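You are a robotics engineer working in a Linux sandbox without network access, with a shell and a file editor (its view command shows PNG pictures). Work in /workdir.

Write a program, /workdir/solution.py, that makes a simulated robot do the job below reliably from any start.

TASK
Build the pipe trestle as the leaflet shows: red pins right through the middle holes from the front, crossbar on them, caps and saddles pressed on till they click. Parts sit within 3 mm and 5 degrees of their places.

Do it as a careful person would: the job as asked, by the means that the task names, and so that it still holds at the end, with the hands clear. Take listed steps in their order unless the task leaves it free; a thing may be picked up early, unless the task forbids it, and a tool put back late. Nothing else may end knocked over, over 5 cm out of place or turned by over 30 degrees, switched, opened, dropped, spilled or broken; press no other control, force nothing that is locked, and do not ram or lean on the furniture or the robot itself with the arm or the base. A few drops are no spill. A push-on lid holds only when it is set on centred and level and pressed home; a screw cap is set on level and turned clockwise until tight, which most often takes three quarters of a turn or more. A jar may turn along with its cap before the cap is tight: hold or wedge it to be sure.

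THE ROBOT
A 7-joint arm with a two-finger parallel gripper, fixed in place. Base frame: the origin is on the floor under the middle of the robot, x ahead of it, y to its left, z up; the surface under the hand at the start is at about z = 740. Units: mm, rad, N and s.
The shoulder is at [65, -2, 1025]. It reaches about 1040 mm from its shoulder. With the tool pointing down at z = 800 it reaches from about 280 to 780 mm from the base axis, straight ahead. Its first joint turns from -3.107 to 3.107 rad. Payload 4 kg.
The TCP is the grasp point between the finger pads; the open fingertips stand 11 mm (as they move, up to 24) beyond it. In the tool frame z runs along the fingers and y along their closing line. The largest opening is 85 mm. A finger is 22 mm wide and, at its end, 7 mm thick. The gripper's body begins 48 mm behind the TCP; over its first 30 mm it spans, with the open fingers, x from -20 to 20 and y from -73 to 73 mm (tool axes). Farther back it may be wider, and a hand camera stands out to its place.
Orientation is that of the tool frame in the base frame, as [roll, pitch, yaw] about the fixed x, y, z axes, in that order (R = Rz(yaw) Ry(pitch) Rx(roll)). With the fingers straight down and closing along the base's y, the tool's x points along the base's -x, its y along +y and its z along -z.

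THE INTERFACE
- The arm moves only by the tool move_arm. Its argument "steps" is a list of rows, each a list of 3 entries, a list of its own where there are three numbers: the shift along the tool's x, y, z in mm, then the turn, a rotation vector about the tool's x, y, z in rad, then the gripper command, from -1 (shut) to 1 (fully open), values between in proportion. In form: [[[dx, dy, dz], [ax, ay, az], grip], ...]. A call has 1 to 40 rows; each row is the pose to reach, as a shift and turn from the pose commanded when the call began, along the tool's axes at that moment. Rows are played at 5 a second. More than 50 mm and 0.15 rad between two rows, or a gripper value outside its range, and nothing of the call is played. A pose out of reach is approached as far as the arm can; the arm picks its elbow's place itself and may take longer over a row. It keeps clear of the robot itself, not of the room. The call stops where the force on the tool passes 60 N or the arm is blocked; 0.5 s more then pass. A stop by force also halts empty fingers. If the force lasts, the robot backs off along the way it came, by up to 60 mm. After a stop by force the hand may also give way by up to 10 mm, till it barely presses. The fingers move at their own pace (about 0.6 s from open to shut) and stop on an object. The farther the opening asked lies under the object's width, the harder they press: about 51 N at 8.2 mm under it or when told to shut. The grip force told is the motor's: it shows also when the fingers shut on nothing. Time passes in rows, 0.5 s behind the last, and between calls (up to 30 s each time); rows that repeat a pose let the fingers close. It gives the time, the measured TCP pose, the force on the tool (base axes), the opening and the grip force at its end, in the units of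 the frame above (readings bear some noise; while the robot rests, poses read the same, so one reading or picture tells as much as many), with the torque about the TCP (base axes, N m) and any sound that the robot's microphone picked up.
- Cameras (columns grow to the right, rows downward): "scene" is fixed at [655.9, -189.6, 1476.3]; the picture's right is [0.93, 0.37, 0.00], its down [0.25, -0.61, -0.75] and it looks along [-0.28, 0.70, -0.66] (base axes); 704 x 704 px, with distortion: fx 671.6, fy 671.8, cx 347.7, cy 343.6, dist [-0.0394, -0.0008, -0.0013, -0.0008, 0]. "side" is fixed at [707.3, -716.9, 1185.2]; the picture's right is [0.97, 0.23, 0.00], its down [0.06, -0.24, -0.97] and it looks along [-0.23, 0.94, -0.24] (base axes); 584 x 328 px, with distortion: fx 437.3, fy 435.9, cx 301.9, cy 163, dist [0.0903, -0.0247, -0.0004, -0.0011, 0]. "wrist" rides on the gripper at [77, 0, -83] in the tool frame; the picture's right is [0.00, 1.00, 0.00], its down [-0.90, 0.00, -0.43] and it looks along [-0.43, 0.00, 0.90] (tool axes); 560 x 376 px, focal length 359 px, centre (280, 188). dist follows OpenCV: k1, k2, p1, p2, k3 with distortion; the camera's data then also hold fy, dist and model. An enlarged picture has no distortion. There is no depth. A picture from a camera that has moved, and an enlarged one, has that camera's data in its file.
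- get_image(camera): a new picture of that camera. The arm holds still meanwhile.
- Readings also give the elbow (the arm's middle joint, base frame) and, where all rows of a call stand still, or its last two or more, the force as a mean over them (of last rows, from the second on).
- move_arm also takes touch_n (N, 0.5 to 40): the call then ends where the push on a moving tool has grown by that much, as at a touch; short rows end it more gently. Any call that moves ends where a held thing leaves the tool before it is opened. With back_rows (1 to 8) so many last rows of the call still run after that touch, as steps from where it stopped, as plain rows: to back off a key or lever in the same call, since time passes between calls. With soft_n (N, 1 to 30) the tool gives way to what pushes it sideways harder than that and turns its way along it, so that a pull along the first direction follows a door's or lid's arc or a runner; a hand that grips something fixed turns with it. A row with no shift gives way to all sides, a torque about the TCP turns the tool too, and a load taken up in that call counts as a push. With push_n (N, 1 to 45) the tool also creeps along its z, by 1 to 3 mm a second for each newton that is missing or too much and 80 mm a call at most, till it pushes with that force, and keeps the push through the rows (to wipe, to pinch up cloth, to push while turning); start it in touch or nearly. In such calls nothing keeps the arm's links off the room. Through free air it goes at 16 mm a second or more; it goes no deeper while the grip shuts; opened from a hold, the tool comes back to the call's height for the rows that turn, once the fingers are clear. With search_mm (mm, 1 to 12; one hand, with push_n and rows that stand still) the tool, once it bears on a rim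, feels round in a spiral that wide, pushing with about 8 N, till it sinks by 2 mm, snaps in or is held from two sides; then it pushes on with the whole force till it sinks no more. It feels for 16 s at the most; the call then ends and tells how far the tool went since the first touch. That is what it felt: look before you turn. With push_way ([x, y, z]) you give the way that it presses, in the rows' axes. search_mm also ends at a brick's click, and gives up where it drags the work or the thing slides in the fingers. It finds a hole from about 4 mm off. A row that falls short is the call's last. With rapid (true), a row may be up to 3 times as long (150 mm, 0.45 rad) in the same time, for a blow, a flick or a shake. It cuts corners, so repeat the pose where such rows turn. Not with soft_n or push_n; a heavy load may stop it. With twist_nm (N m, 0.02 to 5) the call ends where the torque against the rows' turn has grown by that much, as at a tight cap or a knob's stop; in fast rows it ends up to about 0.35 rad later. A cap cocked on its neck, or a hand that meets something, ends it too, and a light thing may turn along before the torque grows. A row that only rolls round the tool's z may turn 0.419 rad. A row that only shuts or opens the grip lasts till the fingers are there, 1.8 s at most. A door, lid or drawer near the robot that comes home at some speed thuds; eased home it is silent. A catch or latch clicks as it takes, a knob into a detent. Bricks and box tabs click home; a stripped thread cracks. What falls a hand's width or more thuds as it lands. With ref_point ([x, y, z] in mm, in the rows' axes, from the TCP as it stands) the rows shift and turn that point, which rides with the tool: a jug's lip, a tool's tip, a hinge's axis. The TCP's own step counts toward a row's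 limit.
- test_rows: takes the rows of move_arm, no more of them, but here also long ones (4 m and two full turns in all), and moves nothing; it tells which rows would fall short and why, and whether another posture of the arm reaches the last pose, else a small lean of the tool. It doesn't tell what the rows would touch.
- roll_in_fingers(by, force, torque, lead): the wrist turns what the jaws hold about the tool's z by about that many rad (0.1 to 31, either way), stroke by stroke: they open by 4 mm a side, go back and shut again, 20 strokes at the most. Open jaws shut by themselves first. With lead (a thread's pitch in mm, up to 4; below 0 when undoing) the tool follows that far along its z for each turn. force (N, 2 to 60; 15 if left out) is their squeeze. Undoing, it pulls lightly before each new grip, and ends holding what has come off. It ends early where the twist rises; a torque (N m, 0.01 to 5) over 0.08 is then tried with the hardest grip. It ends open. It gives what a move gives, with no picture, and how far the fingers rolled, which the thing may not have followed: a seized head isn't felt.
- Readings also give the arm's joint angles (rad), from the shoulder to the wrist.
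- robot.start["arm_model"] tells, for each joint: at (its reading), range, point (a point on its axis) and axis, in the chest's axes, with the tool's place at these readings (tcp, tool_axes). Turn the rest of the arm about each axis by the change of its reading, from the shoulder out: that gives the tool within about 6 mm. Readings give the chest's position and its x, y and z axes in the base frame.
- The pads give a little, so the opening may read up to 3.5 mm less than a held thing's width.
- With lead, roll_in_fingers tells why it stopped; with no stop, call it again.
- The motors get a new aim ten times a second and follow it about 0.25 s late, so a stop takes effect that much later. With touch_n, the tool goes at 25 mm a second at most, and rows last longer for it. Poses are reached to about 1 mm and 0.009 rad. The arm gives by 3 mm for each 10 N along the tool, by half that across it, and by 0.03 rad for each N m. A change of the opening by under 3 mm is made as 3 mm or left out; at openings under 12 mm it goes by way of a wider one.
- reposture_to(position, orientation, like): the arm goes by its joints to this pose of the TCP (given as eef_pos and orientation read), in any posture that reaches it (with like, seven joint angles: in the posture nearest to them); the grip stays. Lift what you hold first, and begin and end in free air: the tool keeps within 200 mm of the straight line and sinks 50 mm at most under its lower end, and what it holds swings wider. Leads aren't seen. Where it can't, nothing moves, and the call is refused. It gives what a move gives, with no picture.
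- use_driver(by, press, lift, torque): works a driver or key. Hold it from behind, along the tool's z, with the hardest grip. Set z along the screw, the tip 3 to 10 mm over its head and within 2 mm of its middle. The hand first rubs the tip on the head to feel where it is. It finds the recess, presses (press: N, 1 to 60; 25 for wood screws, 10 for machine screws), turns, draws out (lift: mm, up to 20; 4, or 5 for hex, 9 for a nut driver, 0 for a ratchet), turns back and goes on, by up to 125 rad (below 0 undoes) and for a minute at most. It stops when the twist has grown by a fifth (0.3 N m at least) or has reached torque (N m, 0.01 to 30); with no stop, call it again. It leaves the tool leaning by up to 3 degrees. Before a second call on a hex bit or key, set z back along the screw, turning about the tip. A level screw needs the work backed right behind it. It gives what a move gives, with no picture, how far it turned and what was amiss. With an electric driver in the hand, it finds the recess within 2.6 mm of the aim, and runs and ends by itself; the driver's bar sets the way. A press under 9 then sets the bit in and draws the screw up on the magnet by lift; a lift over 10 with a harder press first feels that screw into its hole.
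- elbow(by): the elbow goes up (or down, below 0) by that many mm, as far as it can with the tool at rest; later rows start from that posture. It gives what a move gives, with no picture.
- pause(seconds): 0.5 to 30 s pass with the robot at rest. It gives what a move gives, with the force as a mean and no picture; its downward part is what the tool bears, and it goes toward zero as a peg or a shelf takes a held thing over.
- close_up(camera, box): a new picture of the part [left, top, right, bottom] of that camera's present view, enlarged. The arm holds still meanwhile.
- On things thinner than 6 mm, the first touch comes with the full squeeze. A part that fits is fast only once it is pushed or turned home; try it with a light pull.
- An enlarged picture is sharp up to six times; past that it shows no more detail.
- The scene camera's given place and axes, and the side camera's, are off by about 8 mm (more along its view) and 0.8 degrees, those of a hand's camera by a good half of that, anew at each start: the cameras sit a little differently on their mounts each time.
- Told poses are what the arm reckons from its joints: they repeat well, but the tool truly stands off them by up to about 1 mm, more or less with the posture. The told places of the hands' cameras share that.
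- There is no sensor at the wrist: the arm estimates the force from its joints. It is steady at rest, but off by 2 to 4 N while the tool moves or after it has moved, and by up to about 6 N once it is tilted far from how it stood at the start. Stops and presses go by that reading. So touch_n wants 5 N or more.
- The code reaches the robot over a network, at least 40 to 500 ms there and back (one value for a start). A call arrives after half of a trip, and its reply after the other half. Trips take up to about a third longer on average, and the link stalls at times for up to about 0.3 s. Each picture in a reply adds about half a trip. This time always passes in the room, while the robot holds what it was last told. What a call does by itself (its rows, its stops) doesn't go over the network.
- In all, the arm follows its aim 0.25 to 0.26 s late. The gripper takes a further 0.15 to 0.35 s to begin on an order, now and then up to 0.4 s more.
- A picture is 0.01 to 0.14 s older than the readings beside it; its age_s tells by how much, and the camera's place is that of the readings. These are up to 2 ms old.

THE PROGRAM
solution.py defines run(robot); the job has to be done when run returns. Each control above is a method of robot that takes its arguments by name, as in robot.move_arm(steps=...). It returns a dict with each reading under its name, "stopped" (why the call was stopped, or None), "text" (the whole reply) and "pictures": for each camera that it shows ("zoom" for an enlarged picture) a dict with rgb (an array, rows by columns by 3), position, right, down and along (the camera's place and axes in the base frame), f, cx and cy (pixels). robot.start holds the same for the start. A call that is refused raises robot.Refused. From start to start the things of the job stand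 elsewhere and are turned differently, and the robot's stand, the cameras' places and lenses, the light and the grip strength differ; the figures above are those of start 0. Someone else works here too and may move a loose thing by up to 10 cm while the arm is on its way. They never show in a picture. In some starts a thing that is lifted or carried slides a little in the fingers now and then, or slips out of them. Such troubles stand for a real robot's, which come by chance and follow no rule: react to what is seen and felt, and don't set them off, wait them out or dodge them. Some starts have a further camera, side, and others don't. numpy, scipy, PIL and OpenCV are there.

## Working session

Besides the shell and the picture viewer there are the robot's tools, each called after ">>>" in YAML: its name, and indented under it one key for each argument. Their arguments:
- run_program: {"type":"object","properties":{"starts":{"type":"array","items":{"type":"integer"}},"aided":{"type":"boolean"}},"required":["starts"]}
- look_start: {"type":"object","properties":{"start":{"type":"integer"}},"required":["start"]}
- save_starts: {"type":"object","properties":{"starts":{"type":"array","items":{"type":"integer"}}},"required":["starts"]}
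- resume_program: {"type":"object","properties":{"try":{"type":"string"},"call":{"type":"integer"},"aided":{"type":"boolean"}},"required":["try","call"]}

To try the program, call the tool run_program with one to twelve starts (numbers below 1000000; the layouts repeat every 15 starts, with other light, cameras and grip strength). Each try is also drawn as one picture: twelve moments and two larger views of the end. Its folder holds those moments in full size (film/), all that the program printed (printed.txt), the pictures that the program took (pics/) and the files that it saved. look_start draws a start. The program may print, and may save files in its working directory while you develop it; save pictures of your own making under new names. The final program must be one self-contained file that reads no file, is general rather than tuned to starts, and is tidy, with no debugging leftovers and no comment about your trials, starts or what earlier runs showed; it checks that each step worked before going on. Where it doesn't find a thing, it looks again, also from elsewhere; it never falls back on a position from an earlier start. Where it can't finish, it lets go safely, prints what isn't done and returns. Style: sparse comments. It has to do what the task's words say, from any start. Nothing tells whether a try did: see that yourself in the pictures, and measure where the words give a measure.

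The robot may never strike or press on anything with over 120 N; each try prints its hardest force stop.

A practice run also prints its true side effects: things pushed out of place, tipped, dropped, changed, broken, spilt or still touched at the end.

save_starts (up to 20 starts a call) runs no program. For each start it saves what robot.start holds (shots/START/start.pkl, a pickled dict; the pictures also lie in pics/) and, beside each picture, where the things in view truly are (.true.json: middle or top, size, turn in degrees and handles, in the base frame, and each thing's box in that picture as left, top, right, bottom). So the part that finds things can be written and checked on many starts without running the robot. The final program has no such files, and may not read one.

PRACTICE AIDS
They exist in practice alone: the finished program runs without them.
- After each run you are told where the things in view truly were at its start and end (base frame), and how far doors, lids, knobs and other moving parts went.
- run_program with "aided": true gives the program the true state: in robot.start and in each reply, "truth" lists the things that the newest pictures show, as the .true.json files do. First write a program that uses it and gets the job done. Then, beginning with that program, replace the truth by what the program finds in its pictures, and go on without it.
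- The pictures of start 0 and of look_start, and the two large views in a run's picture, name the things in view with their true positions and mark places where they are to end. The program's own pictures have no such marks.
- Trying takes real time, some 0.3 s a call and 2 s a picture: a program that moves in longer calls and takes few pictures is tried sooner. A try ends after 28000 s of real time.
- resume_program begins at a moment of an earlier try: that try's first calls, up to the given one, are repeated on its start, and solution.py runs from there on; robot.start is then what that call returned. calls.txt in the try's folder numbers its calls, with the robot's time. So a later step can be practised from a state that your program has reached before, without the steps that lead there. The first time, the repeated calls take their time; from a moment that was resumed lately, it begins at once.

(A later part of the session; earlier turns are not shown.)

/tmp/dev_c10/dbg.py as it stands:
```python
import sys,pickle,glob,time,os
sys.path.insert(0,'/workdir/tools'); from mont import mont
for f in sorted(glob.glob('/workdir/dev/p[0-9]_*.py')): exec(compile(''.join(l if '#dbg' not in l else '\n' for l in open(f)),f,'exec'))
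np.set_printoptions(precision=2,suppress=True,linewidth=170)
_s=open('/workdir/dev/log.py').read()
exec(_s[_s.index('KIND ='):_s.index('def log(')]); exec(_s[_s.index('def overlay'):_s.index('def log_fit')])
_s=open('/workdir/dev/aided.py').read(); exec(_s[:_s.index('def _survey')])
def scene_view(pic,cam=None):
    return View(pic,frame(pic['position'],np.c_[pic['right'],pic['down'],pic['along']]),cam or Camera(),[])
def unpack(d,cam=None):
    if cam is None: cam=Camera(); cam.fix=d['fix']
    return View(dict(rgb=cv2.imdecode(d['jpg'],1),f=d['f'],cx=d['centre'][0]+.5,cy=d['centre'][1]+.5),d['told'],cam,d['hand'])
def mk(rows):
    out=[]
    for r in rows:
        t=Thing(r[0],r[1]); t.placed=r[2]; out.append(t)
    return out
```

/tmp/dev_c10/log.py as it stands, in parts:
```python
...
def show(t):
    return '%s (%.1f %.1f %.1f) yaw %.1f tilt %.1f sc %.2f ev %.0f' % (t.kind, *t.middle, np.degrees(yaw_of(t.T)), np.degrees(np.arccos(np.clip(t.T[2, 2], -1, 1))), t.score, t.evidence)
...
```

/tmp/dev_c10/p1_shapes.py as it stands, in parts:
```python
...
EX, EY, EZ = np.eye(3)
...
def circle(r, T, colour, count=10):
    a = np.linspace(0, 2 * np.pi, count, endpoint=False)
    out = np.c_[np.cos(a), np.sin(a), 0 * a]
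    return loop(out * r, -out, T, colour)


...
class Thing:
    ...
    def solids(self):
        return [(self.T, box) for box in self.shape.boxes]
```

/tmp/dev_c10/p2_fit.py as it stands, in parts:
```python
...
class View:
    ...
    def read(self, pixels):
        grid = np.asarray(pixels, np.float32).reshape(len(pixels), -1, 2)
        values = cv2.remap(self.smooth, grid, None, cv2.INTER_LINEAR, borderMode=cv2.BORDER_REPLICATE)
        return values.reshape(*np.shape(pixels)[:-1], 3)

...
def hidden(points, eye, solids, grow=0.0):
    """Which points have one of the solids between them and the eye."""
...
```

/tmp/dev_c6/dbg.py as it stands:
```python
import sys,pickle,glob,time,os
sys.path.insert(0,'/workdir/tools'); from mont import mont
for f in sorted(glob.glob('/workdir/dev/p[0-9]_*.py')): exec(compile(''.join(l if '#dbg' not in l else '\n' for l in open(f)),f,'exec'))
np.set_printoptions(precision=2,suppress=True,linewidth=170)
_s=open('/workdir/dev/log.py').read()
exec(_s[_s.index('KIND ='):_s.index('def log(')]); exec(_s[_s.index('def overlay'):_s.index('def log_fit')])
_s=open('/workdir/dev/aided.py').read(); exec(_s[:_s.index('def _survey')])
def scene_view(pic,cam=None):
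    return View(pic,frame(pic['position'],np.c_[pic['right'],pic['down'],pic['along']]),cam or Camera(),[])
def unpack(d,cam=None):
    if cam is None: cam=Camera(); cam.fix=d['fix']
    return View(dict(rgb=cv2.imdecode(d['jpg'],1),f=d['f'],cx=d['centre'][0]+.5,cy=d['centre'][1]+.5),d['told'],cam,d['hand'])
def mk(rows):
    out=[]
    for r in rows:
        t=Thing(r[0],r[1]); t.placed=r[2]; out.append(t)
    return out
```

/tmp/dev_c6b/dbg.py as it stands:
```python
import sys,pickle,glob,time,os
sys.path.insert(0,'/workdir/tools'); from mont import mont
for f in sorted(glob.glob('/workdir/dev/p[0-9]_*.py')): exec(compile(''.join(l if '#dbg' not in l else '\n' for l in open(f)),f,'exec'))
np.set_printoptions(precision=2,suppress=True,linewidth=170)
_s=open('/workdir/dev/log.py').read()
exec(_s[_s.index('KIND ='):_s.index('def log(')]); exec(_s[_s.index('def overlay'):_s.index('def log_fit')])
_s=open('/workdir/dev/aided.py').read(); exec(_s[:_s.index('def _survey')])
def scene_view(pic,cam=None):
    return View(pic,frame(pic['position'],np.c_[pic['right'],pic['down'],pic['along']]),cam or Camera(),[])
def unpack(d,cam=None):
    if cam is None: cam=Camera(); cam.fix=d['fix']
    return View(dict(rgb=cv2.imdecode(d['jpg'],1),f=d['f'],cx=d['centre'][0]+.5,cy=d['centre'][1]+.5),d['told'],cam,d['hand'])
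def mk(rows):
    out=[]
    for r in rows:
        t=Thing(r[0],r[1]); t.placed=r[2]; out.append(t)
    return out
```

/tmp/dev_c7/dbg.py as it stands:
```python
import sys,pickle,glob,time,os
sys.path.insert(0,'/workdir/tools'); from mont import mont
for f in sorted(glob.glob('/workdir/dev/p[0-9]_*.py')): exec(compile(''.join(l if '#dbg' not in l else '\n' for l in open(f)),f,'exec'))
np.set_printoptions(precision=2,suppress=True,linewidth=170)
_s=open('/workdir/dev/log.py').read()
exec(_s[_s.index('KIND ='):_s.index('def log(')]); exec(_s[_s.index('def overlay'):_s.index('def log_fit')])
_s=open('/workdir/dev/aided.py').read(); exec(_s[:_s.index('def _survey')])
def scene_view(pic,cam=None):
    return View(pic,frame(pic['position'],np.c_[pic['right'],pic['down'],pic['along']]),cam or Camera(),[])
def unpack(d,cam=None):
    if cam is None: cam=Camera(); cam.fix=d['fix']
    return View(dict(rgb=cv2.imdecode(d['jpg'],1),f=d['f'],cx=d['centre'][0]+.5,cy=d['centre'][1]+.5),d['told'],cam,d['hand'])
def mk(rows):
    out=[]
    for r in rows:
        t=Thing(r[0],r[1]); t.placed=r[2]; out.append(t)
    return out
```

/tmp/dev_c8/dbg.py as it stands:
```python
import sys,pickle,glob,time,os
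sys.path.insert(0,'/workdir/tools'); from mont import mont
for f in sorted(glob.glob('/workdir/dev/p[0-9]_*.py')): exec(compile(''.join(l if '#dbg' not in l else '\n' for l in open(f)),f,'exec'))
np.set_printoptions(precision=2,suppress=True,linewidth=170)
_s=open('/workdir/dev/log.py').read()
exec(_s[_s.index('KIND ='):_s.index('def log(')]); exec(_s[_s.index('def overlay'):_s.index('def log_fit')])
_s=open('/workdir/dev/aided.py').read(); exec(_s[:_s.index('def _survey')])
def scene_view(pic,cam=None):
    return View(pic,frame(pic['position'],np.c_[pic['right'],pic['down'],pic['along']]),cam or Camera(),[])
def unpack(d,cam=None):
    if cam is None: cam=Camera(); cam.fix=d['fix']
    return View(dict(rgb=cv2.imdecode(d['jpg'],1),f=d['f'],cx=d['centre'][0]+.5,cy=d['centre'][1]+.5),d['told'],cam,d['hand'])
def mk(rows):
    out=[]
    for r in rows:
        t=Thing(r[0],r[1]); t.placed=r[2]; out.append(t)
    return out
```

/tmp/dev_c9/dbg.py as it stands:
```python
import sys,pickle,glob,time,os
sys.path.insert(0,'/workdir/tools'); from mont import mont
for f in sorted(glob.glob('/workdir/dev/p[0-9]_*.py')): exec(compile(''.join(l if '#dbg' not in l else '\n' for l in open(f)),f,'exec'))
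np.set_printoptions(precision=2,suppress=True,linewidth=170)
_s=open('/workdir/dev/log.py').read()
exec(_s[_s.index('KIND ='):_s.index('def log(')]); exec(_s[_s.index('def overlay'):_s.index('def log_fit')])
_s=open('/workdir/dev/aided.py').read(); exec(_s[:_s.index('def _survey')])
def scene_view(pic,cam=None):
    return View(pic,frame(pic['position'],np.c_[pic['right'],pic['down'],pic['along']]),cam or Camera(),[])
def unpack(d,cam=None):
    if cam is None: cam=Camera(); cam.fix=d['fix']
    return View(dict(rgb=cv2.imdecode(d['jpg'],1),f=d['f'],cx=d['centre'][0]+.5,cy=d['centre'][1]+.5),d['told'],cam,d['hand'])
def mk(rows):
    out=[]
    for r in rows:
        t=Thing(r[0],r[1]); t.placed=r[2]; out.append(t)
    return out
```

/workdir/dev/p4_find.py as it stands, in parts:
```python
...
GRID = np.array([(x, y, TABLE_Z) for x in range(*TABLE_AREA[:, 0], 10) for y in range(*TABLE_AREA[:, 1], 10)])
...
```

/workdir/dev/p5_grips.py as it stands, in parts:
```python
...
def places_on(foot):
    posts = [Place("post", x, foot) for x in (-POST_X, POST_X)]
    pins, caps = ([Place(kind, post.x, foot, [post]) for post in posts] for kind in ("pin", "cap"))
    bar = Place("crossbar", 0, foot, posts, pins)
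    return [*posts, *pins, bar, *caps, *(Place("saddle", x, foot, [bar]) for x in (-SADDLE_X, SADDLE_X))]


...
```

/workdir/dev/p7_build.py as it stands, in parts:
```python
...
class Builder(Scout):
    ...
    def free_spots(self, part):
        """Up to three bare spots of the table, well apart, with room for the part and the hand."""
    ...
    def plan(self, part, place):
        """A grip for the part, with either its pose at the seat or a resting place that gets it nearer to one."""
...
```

View /workdir/tmp/m.png

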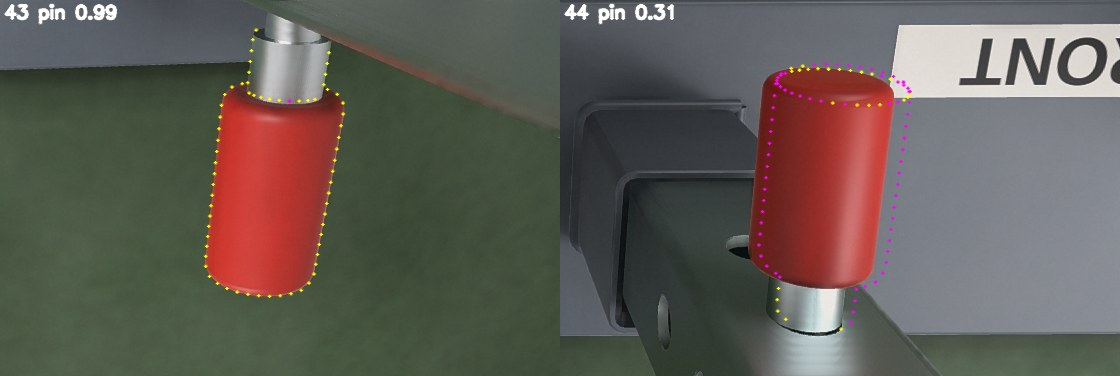

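```bash
cd /workdir && ls tmp/*.py | tail -30; cat > tmp/c10j.py <<'E'
exec(open('/workdir/dev/dbg.py').read())
def builder(d):
    b=Builder.__new__(Builder)
    b.things=mk(d['things']); b.foot=b.things[0]; b.walls=d['walls']; b.floor=d['floor']; b.bare=d['bare']; b.failed_grips=[]
    class A: held=None
    b.arm=A()
    return b
if __name__=='__main__':
  for n in (1,2,3,4):
    d=pickle.load(open(f'/workdir/runs/034_start178/study{n}.pkl','rb'))
    b=builder(d); part=Thing('post',d['found'][0]); b.things.append(part)
    t=time.time(); print(show(part),'spots',b.free_spots(part),time.time()-t)
    t=time.time(); p=b.plan(part,places_on(b.foot)[0]); print(p and (p[0].point,p[2] is None,p[3] and p[3][0][:3,2:].T),time.time()-t)
  im=np.zeros((165,110,3),np.uint8); 
  for p in GRID[b.bare]: im[int(p[1]+650)//10,int(p[0]+50)//10]=(0,160,0)
  for t in b.things:
      for p in GRID[hidden(GRID,t.middle+3000*EZ,t.solids(),3)]: im[int(p[1]+650)//10,int(p[0]+50)//10]=(0,0,255)
  cv2.circle(im,(11,65),38,(255,255,255)); cv2.circle(im,(11,65),68,(255,255,255))
  cv2.imwrite('/workdir/tmp/m.png',cv2.resize(im[::-1],None,fx=4,fy=4,interpolation=cv2.INTER_NEAREST))
E
python3 tmp/c10j.py
```

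```text
tmp/c10a.py
tmp/c10b.py
tmp/c10c.py
tmp/c10d.py
tmp/c10e.py
tmp/c10f.py
tmp/c10g.py
tmp/c10h.py
tmp/c10i.py
tmp/e13.py
tmp/e14.py
tmp/e15.py
tmp/lf.py
tmp/lf2.py
tmp/lf3.py
tmp/p5_old.py
post (510.3 282.5 755.0) yaw 50.3 tilt 90.0 sc 0.00 ev 0 spots [array([180., 660., 740.])] 0.11916518211364746
None 0.7534418106079102
post (367.4 311.1 767.0) yaw 82.4 tilt 90.0 sc 0.00 ev 0 spots [array([180., 660., 740.])] 0.12145137786865234
None 0.7516810894012451
post (179.9 660.4 755.0) yaw 169.4 tilt 90.0 sc 0.00 ev 0 spots [array([180., 660., 740.])] 0.11626648902893066
None 0.7516083717346191
post (149.0 712.6 755.0) yaw 170.4 tilt 90.0 sc 0.00 ev 0 spots [array([180., 660., 740.])] 0.11985898017883301
None 0.7394533157348633
```

View /workdir/tmp/m.png

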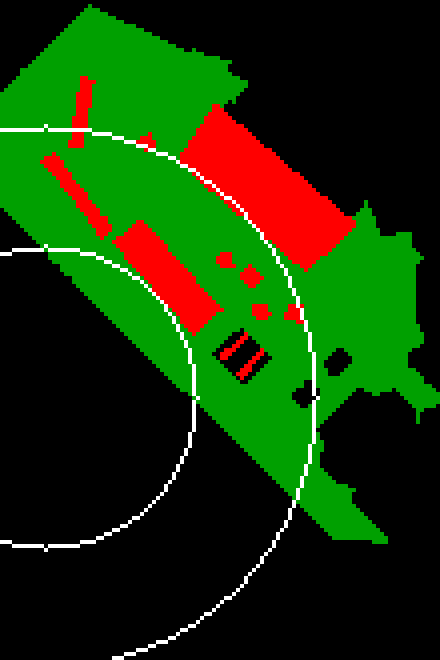

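```bash
cd /workdir && wc -l dev/*.py && cat dev/p7_build.py
```

```text
    17 dev/aided.py
    35 dev/base0.py
    17 dev/dbg.py
    28 dev/drops.py
    83 dev/log.py
    11 dev/masttest.py
    54 dev/meas.py
   255 dev/p1_shapes.py
   229 dev/p2_fit.py
   265 dev/p3_arm.py
   294 dev/p4_find.py
   109 dev/p5_grips.py
   342 dev/p6_scout.py
   404 dev/p7_build.py
    27 dev/pintest.py
    21 dev/rolltest.py
    12 dev/slid.py
    30 dev/sliptest.py
     7 dev/surveyonly.py
  2240 total


# ---------------------------------------------------------------- building

class Builder(Scout):
    def __init__(self, robot):
        super().__init__(robot)
        self.as_gripped, self.failed_grips = None, []

    # Planning

    def effort(self, part, poses, width, shifts=(), most_lean=1.08, play=PLAY):
        """The cost of having the hand at each pose; infinite where it cannot be, also when shifted or drawn back."""
        lean = np.arccos(np.clip(-poses[:, 2, 2], -1, 1))
        stops = [poses @ frame((0, 0, -back)) for back in (0, HOVER / 2, HOVER)]
        stops = np.stack(stops + [frame(shift) @ poses for shift in shifts], 1)
        fine = np.flatnonzero(lean < most_lean)
        fine = fine[reachable(stops[fine]).all(1)]
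        fine = fine[clearance(poses[fine], hand(width)[:2] + hand(width + play), self.floor, 3) > 2]
        gap = clearance(stops[fine].reshape(-1, 4, 4), hand(width + play), self.obstacles(part), 20)
        gap = gap.reshape(-1, stops.shape[1]).min(1)
        _, twist, _, roll, _ = posture(poses[fine])
        cost = np.full(len(poses), np.inf)
        cost[fine] = np.where(gap > 1.5, 50 * lean[fine] * (1 + lean[fine]) + 8 * twist + roll ** 2 + 60 / np.maximum(gap, 1), np.inf)
        for T in self.failed_grips:
            cost += 80 * ((np.linalg.norm(poses[:, :3, 3] - T[:3, 3], axis=1) < 15) & (poses[:, :3, 0] @ T[:3, 0] > .95))
        return cost

    def efforts(self, part, T, **options):
        """The cost of each of the kind's grips on the part standing at T."""
        costs = []
        for grip in KIT[part.kind].grips:
            lever = np.hypot(*(T[:2, :3] @ (grip.point - part.shape.middle)))
            costs.append(self.effort(part, T @ grip.poses, grip.width, **options) + grip.cost + (lever / 8) ** 2)
        return np.concatenate(costs)

    def free_spots(self, part):
        """Up to three bare spots of the table, well apart, with room for the part and the hand."""
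        reach = part.shape.radius + 15
        radius = np.hypot(*(GRID - SHOULDER)[:, :2].T)
        spots = [p for p in GRID[self.bare & (radius > 380) & (radius < 680) & ~(GRID[:, :2] % 30).any(1)]
                 if self.bare[np.linalg.norm(GRID - p, axis=1) < reach].mean() > .98]
        room = clearance([frame(p) for p in spots], [PLUMB], self.floor[1:] + self.obstacles(part), reach + 50)
        ranked = sorted((np.linalg.norm(p - part.middle) / 6 + abs(np.hypot(*(p - SHOULDER)[:2]) - 540) / 4 - r, i)
                        for i, (p, r) in enumerate(zip(spots, room)) if r > reach)
        chosen = []
        for _, i in ranked:
            if len(chosen) < 3 and all(np.linalg.norm(spots[i] - p) > 100 for p in chosen):
                chosen.append(spots[i])
        return chosen

    def resting_places(self, part):
        """Ways to set the part down, as the pose when let go and the pose once it lies. The crossbar may tip over."""
        shape, tips = part.shape, (0, .65, -.65) if part.kind == "crossbar" else (0,)
        square = [R for R in shape.rests if np.abs(R).max(1).min() > .999]
        for spot, R, S, quarter, tip in itertools.product(self.free_spots(part), square, shape.turns, range(4), tips):
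            R = rot(EZ * (polar(frame(spot))[0] + quarter * np.pi / 2)) @ R @ S[:3, :3]
            yield shape.resting(R @ rot(EX * tip), spot[:2]), shape.resting(R, spot[:2])

    def plan(self, part, place):
        """A grip for the part, with either its pose at the seat or a resting place that gets it nearer to one."""
        kind = KIT[part.kind]
        grips = [(grip, G) for grip in kind.grips for G in grip.poses]
        shifts = [-place.way * kind.depth / 2, -place.way * (kind.depth + kind.standoff)]
        seats = np.array([self.efforts(part, place.goal @ S, shifts=shifts, most_lean=.6) + cost for S, cost in kind.variants])
        if part.kind == "pin":  # its tilt shows best with the camera on the side of its tip
            seats += [45 * (G[1, 0] < 0) for _, G in grips]
        take, onward = self.efforts(part, part.T), seats.min(0)
        rests = list(self.resting_places(part)) if (take + onward).min() > 150 else []
        if rests:
            put = np.array([self.efforts(part, T, play=SLIGHT) + 70 + 30 * apart(T, lying)[1] for T, lying in rests])
            retake = np.array([self.efforts(part, lying) for _, lying in rests])
            for _ in range(3):
                detours = put + (retake + onward).min(1)[:, None]
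                onward = np.minimum(onward, detours.min(0))
        k = (take + onward).argmin()
        log("plan", place, "cost", (take + onward)[k], "rests", len(rests), "direct", onward[k] == seats[:, k].min(), "w", grips[k][0].width, grips[k][0].point, "lean", np.degrees(np.arccos(min(1, -(part.T @ grips[k][1])[2, 2]))), "side", grips[k][1][1, 0])  #dbg
        if np.isinf((take + onward)[k]):
            return None
        if onward[k] < seats[:, k].min():
            return *grips[k], None, rests[detours[:, k].argmin()]
        return *grips[k], kind.variants[seats[:, k].argmin()][0], None

    def awkward_grip(self, part):
        """Any grip, even one that comes askew or takes the part shallowly, with the pose in which it then holds it."""
        options, own, pivot = [], Thing(part.kind, frame()).solids(), frame((0, 0, 14))
        twists = (0, .3, -.3, .6, -.6) if part.kind in SMALL else (0,)
        for grip, lean, twist, back in itertools.product(KIT[part.kind].grips, np.linspace(-.48, .48, 9), twists, (0, 3, 6, 10)):
            askew = np.hypot(lean, twist)
            width = grip.width * (1 + askew / 2)
            poses = grip.poses @ backed(pivot @ turn((lean, 0, twist), 1) @ inverse(pivot), back)
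            costs = self.effort(part, part.T @ poses, width) + grip.cost + 200 * askew + 8 * back
            options += [(costs[k], grip, width, poses[k], backed(grip.poses[k], back)) for k in np.flatnonzero(costs < np.inf)]
        for _, grip, width, G, hold in sorted(options, key=lambda option: option[0]):
            if (clearance([G], hand(width + PLAY), own)[0] > 2
                    and all(clearance([G], [pad], own)[0] < -4 for pad in hand(grip.width / 3)[:2])):
                log("awkward", part.kind, grip.point, "cost", _, "askew", apart(G, hold)[1])  #dbg
                return grip, G, hold

    # Handling

    def confirm(self, part, shifts, give):
        """Measures a loose part from where the hand is and tells how far off it was."""
        view, before = self.snap(top_spots(part), 15), part.T
        self.refit(part, [view], give)
        stayed = part.T, part.score, 1.2 * part.evidence
        part.T = shifted(before, align([part], view, self.things, shifts))
        if self.refit(part, [view]) < LIKELY or part.evidence < stayed[2]:
            part.T, part.score = stayed[:2]
        return np.linalg.norm(part.middle - carry(before, part.shape.middle)) if part.score > LIKELY else np.inf

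    def take(self, part, grip, G, hold):
        arm, spare = self.arm, grip.width * apart(G, hold)[1] / 2
        arm.opening = grip.width + spare + PLAY
        self.failed_grips.append(part.T @ G)
        self.go(backed(part.T @ G, HOVER))
        if self.confirm(part, level_shifts(6), ON_TABLE) > 9:
            raise Lost(part, "is not where it was")
        T = part.T @ G
        arm.slide(backed(T, HOVER - 20), rest=0)
        if arm.slide(T, rest=0, touch_n=10):
            arm.trim(T)
            along = np.outer(np.arange(-110, 110), unit(np.cross(T[:3, 1], EZ)))
            if self.confirm(part, along, np.array([.5, .5, 0, 0, 0, .01])) < 3:
                arm.set_opening(0)
        if arm.opening or not -4 < arm.width - grip.width < 4 + 2 * spare:
            self.let_go(grip.width + spare + PLAY)
            raise Lost(part, "could not be gripped")
        self.failed_grips.pop()
        slack = inverse(arm.T) @ T
        arm.held, arm.held_width = part, min(arm.width, grip.width)
        arm.in_hand = self.as_gripped = frame(slack[:3, 3] * (1, 0, 1), rot(rotvec(slack[:3, :3]) * EY)) @ inverse(hold)
        lifted, drawn = shifted(T, 40 * EZ), backed(T, HOVER / 2)
        arm.slide(lifted if reachable(lifted) and self.gap(lifted) >= self.gap(drawn) else drawn)

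    def let_go(self, opening):
        self.arm.held = None
        self.arm.set_opening(opening)
        self.arm.back_off()

    def check_hold(self):
        """Sees how the part sits in the fingers: it may have sunk, or swung with its heavy end down."""
        arm, part, kind = self.arm, self.arm.held, KIT[self.arm.held.kind]
        part.T = before = arm.T @ self.as_gripped
        across, pads = arm.T[:3, 1], carry(arm.T, (0, 0, 12))
        level = unit(np.cross(across, EZ))
        axes = np.c_[level, across, np.cross(level, across)]
        lever = np.cross(part.middle - pads, across)[2]
        droop, doubt = across * np.copysign(1, lever), 1.15 if abs(lever) > 8 else 1.35
        view = self.snap(carry(part.T, part.shape.corners[:8] if part.kind == "pin" else part.shape.corners), 12)
        part.T = shifted(before, align([part], view, self.things, np.outer(np.arange(40), -axes[:, 2])))
        score = self.refit(part, [view], np.array([.15, 1, 5, 0, 0, 0]), axes=axes)
        risen = (part.T - before)[:3, 3] @ axes[:, 2] > 1.5
        sunk, evidence, swung = part.T if score > .3 and not risen else before, max(part.evidence, 0) * doubt, before
        log_hold(self, before, "sunk")  #dbg
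        for (swing, turning), sink in itertools.product([(0, 0)] + [(swing, .2) for swing in kind.swings], kind.sinks):
            part.T = frame(pads, rot(droop * swing)) @ shifted(before, -pads - sink * axes[:, 2])
            part.T = shifted(part.T, align([part], view, self.things, level_shifts(12 if turning == 0 else 8)[:, [0, 2, 1]] @ axes.T / 2))
            fit([part], [view], self.others(part), np.array([1.5, 1, 4, 0, turning, 0]), (2, 1.5, 1, .7, .5, .5), axes)
            log_hold(self, before, "swung")  #dbg
            if turning and part.evidence > evidence:
                swung, evidence = part.T, part.evidence
            elif not turning and part.evidence > evidence + 5:
                sunk, evidence = part.T, part.evidence * doubt
        part.T = swung if apart(before, swung)[1] > .03 else sunk
        arm.in_hand = inverse(arm.T) @ part.T
        log_hold(self, before, "chosen")  #dbg

    def set_down(self, T, lying):
        arm, part = self.arm, self.arm.held
        self.go(shifted(T @ inverse(arm.in_hand), 45 * EZ))
        self.check_hold()
        arm.trim(shifted(T @ inverse(arm.in_hand), 35 * EZ))
        arm.slide(shifted(T @ inverse(arm.in_hand), -15 * EZ), 3, touch_n=6)
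        self.let_go(arm.width + (PLAY if self.gap(arm.T) > 6 else SLIGHT))
        part.T, self.things = lying, self.others(part)
        self.study(part.kind, part.body, lying)
        if part.kind in self.missing():
            raise Lost(part, "did not stay where it was put")

    def put_away(self):
        """Sets the held part down on a free spot, if possible so that it is easily taken again."""
        part, G = self.arm.held, inverse(self.arm.in_hand)
        rests = [rest for rest in self.resting_places(part) if np.allclose(*rest)]
        costs = self.effort(part, np.array([shifted(T @ G, 3 * EZ) for T, _ in rests]).reshape(-1, 4, 4), self.arm.width)
        if not np.isfinite(costs).any():
            raise Trouble(f"there is no room to set the {part.kind} down")
        costs += [min(self.efforts(part, T).min(), 300) for T, _ in rests]
        self.set_down(*rests[costs.argmin()])

    def make_room(self, part):
        """Moves a part that is hard to get at to a free spot, or else a loose one that hems it in."""
        gaps = {t: clearance([frame()], part.solids(), t.solids())[0] for t in self.loose()}
        for thing in sorted((t for t in gaps if gaps[t] < 30), key=lambda t: (t is not part, gaps[t])):
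            if grip := self.awkward_grip(thing):
                self.take(thing, *grip)
                return self.put_away()
        raise Lost(part, "lies where no grip suits it", 3)

    def sight(self, place, host, R):
        """Measures the thing that takes the part, with the hand turned as it will be there."""
        give = np.array([3, 3, 0, 0, 0, .02 if host.kind == "post" else .002])
        for again in (False, True):
            view, before, fits = self.look(host, place.mouth(host), R, 10 if host.kind == "post" else 25), host.T, []
            starts = [align(group, view, self.things, level_shifts(6)) for group in (self.built(), [host])]
            for shift, doubt in zip([*starts, 0], (0, .08, .08)):
                host.T = shifted(before, shift)
                fits.append((self.refit(host, [view], give) - doubt, host.T))
            score, host.T = max(fits, key=lambda pair: pair[0])
            if score > LIKELY and (again or apart(before, host.T)[0] < 3.5):
                return
            host.T = before
            if not again:
                self.follow_foot()
        raise Trouble(f"the {host.kind} is not where it was")

    def follow_foot(self):
        self.find_foot(self.views_round(self.foot.middle, FOUR_SIDES, (400,)))

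    def given_way(self, place):
        """How far the trestle has been pushed back at the place, turning about its far end."""
        view, pivot = self.snap(), self.foot.T @ frame((-1.5 * place.x, 0, 0))
        pushes, merits = np.arange(-3, 20), []
        log_align(self.built(), view, self.things, pushes)  #dbg
        for push in pushes:
            moved = [Thing(t.kind, pivot @ turn(EZ, push / (2.5 * place.x)) @ inverse(pivot) @ t.T) for t in self.built()]
            merits.append([agreement(group, [view], [*moved, self.arm.held], np.outer((-.25, .25), place.way)).max()
                           for group in (moved, moved[:1])])
        whole, foot = np.transpose(merits)
        i, j = (np.argmax(merit - .1 * np.tanh(np.abs(pushes) / 6)) for merit in (whole, foot))
        if j < i and foot[j] > max(.6, foot[i] + .15):  # a post's top may be too near the lens to be trusted
            return pushes[j]
        return pushes[i] if whole.max() > .33 else np.inf

    def enters(self, place, T):
        """Goes in by stages and tells whether the trestle stayed; it slides too easily for a miss to be felt."""
        kind, before = KIT[place.kind], min(self.given_way(place), 1)
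        for depth in kind.stages:
            if not self.arm.slide(shifted(T, place.way * (depth - kind.depth)), 3, touch_n=9):
                return False
            pushed = self.given_way(place)
            log("stage", depth, pushed - before); log_stage(self)  #dbg
            if pushed > before + 3:
                return False
        return True

    def insert(self, place, S):
        arm, part, kind = self.arm, self.arm.held, KIT[place.kind]
        for nudge in kind.nudges:
            for host in place.hosts:
                self.sight(place, host, (place.goal @ S @ inverse(arm.in_hand))[:3, :3])
            goal, way = place.goal @ nudge @ S, place.way
            self.go(shifted(goal @ inverse(arm.in_hand), -way * (kind.depth + kind.standoff)))
            self.check_hold()
            T, clicks = goal @ inverse(arm.in_hand), arm.clicks
            mouth, left = shifted(T, -way * (kind.depth + 5)), kind.depth
            if not reachable([T, mouth], .1).all():
                raise Trouble(f"the {part.kind} has swung too far in the fingers")
            arm.trim(mouth, carry(arm.in_hand, kind.lead))
            for force in (8, 12) if not kind.stages or self.enters(place, T) else ():
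                arm.slide(shifted(T, way * 4), 3, touch_n=force)
                left = (goal - part.T)[:3, 3] @ way
                log("left", place, left, (goal - part.T)[:3, 3], "F", arm.force)  #dbg
                if not 6 < left < kind.depth - 8:
                    break
            if left < kind.grace:
                if kind.clicks and arm.clicks == clicks:
                    arm.press(way, 28)
                place.part, place.clicked, part.placed = part, arm.clicks > clicks, True
                self.let_go(arm.width + 12)
                part.T = shifted(place.goal, -way * max(0, place.misfit(part)[0]))
                return
            arm.slide(shifted(T, -way * (kind.depth + kind.standoff)), 6)
            if kind.stages:
                self.follow_foot()
        raise Trouble(f"the {part.kind} does not go in")

    def push_home(self, place):
        """Pushes the part on with the fingertips."""
        arm, part, kind, way = self.arm, place.part, KIT[place.kind], place.way
        travel = max(0, place.misfit(part)[0])
        options = [(cost, push.width, T) for push in kind.pushes for T, cost in
                   zip(part.T @ push.poses, self.effort(part, part.T @ push.poses, push.width, [way * (travel + 3)], .5))]
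        cost, width, T = min(options, key=lambda option: option[0])
        if np.isinf(cost):
            raise Trouble(f"the fingertips cannot get at the {part.kind}")
        arm.opening, clicks = width, arm.clicks
        self.go(backed(T, 35))
        if not arm.slide(T, 5, touch_n=10):
            arm.back_off()
            return
        arm.trim(T)
        arm.slide(shifted(T, way * (travel + 18 if kind.clicks else travel + 9)), 3, touch_n=8 if place.kind == "pin" else 12)
        if kind.clicks and arm.clicks == clicks:
            arm.press(way, 45)
        if kind.clicks and arm.clicks == clicks:
            arm.slide(shifted(arm.aim, way * 5), 1.5, rest=0)
        log("pushed", place, "clicks", arm.clicks - clicks, "F", arm.force)  #dbg
        place.clicked |= arm.clicks > clicks
        arm.slide(T, rest=2)
        arm.slide(backed(T, 35))
        part.T = place.goal

    def secure(self, place):
        """Checks that the part sits in its place, and pushes it home where it does not."""
        part, kind = place.part, KIT[place.kind]
        for pushes in range(4):
            view = self.look(part, top_spots(part), self.arm.aim[:3, :3])
            shifts = np.outer(np.arange(-6 - round(place.misfit(part)[0]), 12), -place.way)
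            part.T = shifted(part.T, align([part], view, self.things, shifts))
            self.refit(part, [view], np.array([2, 2, 2, .01, .01, .03]))
            short, aside, askew = place.misfit(part)
            log("!! misfit", place, "short", short, "aside", aside, "askew", np.degrees(askew), "score", float(part.score), "clicked", place.clicked)  #dbg
            if part.score < .35 or aside > 4 or askew > .15:
                break
            if short < (3.5 if place.clicked else 2) and (place.clicked or not kind.clicks or pushes > 1):
                part.T = place.goal
                return
            if pushes < 3:
                self.push_home(place)
        place.part, part.placed = None, False
        raise Lost(part, "does not sit right")

    def choose(self, place):
        """The loose part to take next: one that has fallen, else the nearest."""
        if not self.loose(place.kind):
            self.scan(self.sweep((.9, .45, 0, -.45, -.9), -.6), TABLE_AREA)
        if not self.loose(place.kind):
            raise Lost(Thing(place.kind, place.goal), "is not to be seen", 2)
        return min(self.loose(place.kind), key=lambda t: (t.T[2, 2] > .999, np.linalg.norm(t.middle - place.goal[:3, 3])))

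    def bring(self, place):
        """Takes a part to its place, or one step nearer to a grip that suits the place."""
        part = self.choose(place)
        plan = self.plan(part, place)
        if not plan:
            return self.make_room(part)
        grip, G, S, rest = plan
        self.take(part, grip, G, G)
        if rest:
            self.set_down(*rest)
        else:
            self.insert(place, S)

    def fill(self, place):
        sought, troubles = None, []
        for _ in range(24):
            try:
                if sought:
                    self.find_again(sought, place)
                    sought = None
                    for prop in place.props:
                        self.fill(prop)
                if self.arm.held:
                    self.put_away()
                if not place.part:
                    self.bring(place)
                if place.part:
                    return self.secure(place)
            except Trouble as trouble:
                print(f"{place}: {trouble}")
                log("!! trouble", place, trouble)  #dbg
                sought = trouble.thing if isinstance(trouble, Lost) else sought
                troubles.append(str(trouble))
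                if troubles.count(str(trouble)) > trouble.patience:
                    break
        raise Trouble(f"the {place} could not be fitted")

    def prepare(self):
        for last in (False, False, True):
            try:
                return self.survey()
            except Trouble as trouble:
                if last:
                    raise
                print(f"Looking round: {trouble}")

    def withdraw(self):
        """Lets go of anything held and lifts the hand clear."""
        arm = self.arm
        with contextlib.suppress(Trouble):
            if arm.held:
                self.put_away()
        with contextlib.suppress(Trouble):
            if arm.held:
                arm.slide(shifted(arm.aim, EZ * (TABLE_Z - arm.aim[2, 3])), 5, touch_n=8)
                self.let_go(arm.width + PLAY)
        with contextlib.suppress(Trouble):
            self.go(self.parked())


def run(robot):
    builder, left = Builder(robot), ["the whole trestle"]
    try:
        builder.prepare()
        left = places_on(builder.foot)
        while left:
            builder.fill(left[0])
            left.pop(0)
    except Trouble as trouble:
        print(f"Stopped: {trouble}. Not done:", ", ".join(map(str, left)))
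    else:
        print("The trestle is built.")
    builder.withdraw()
```

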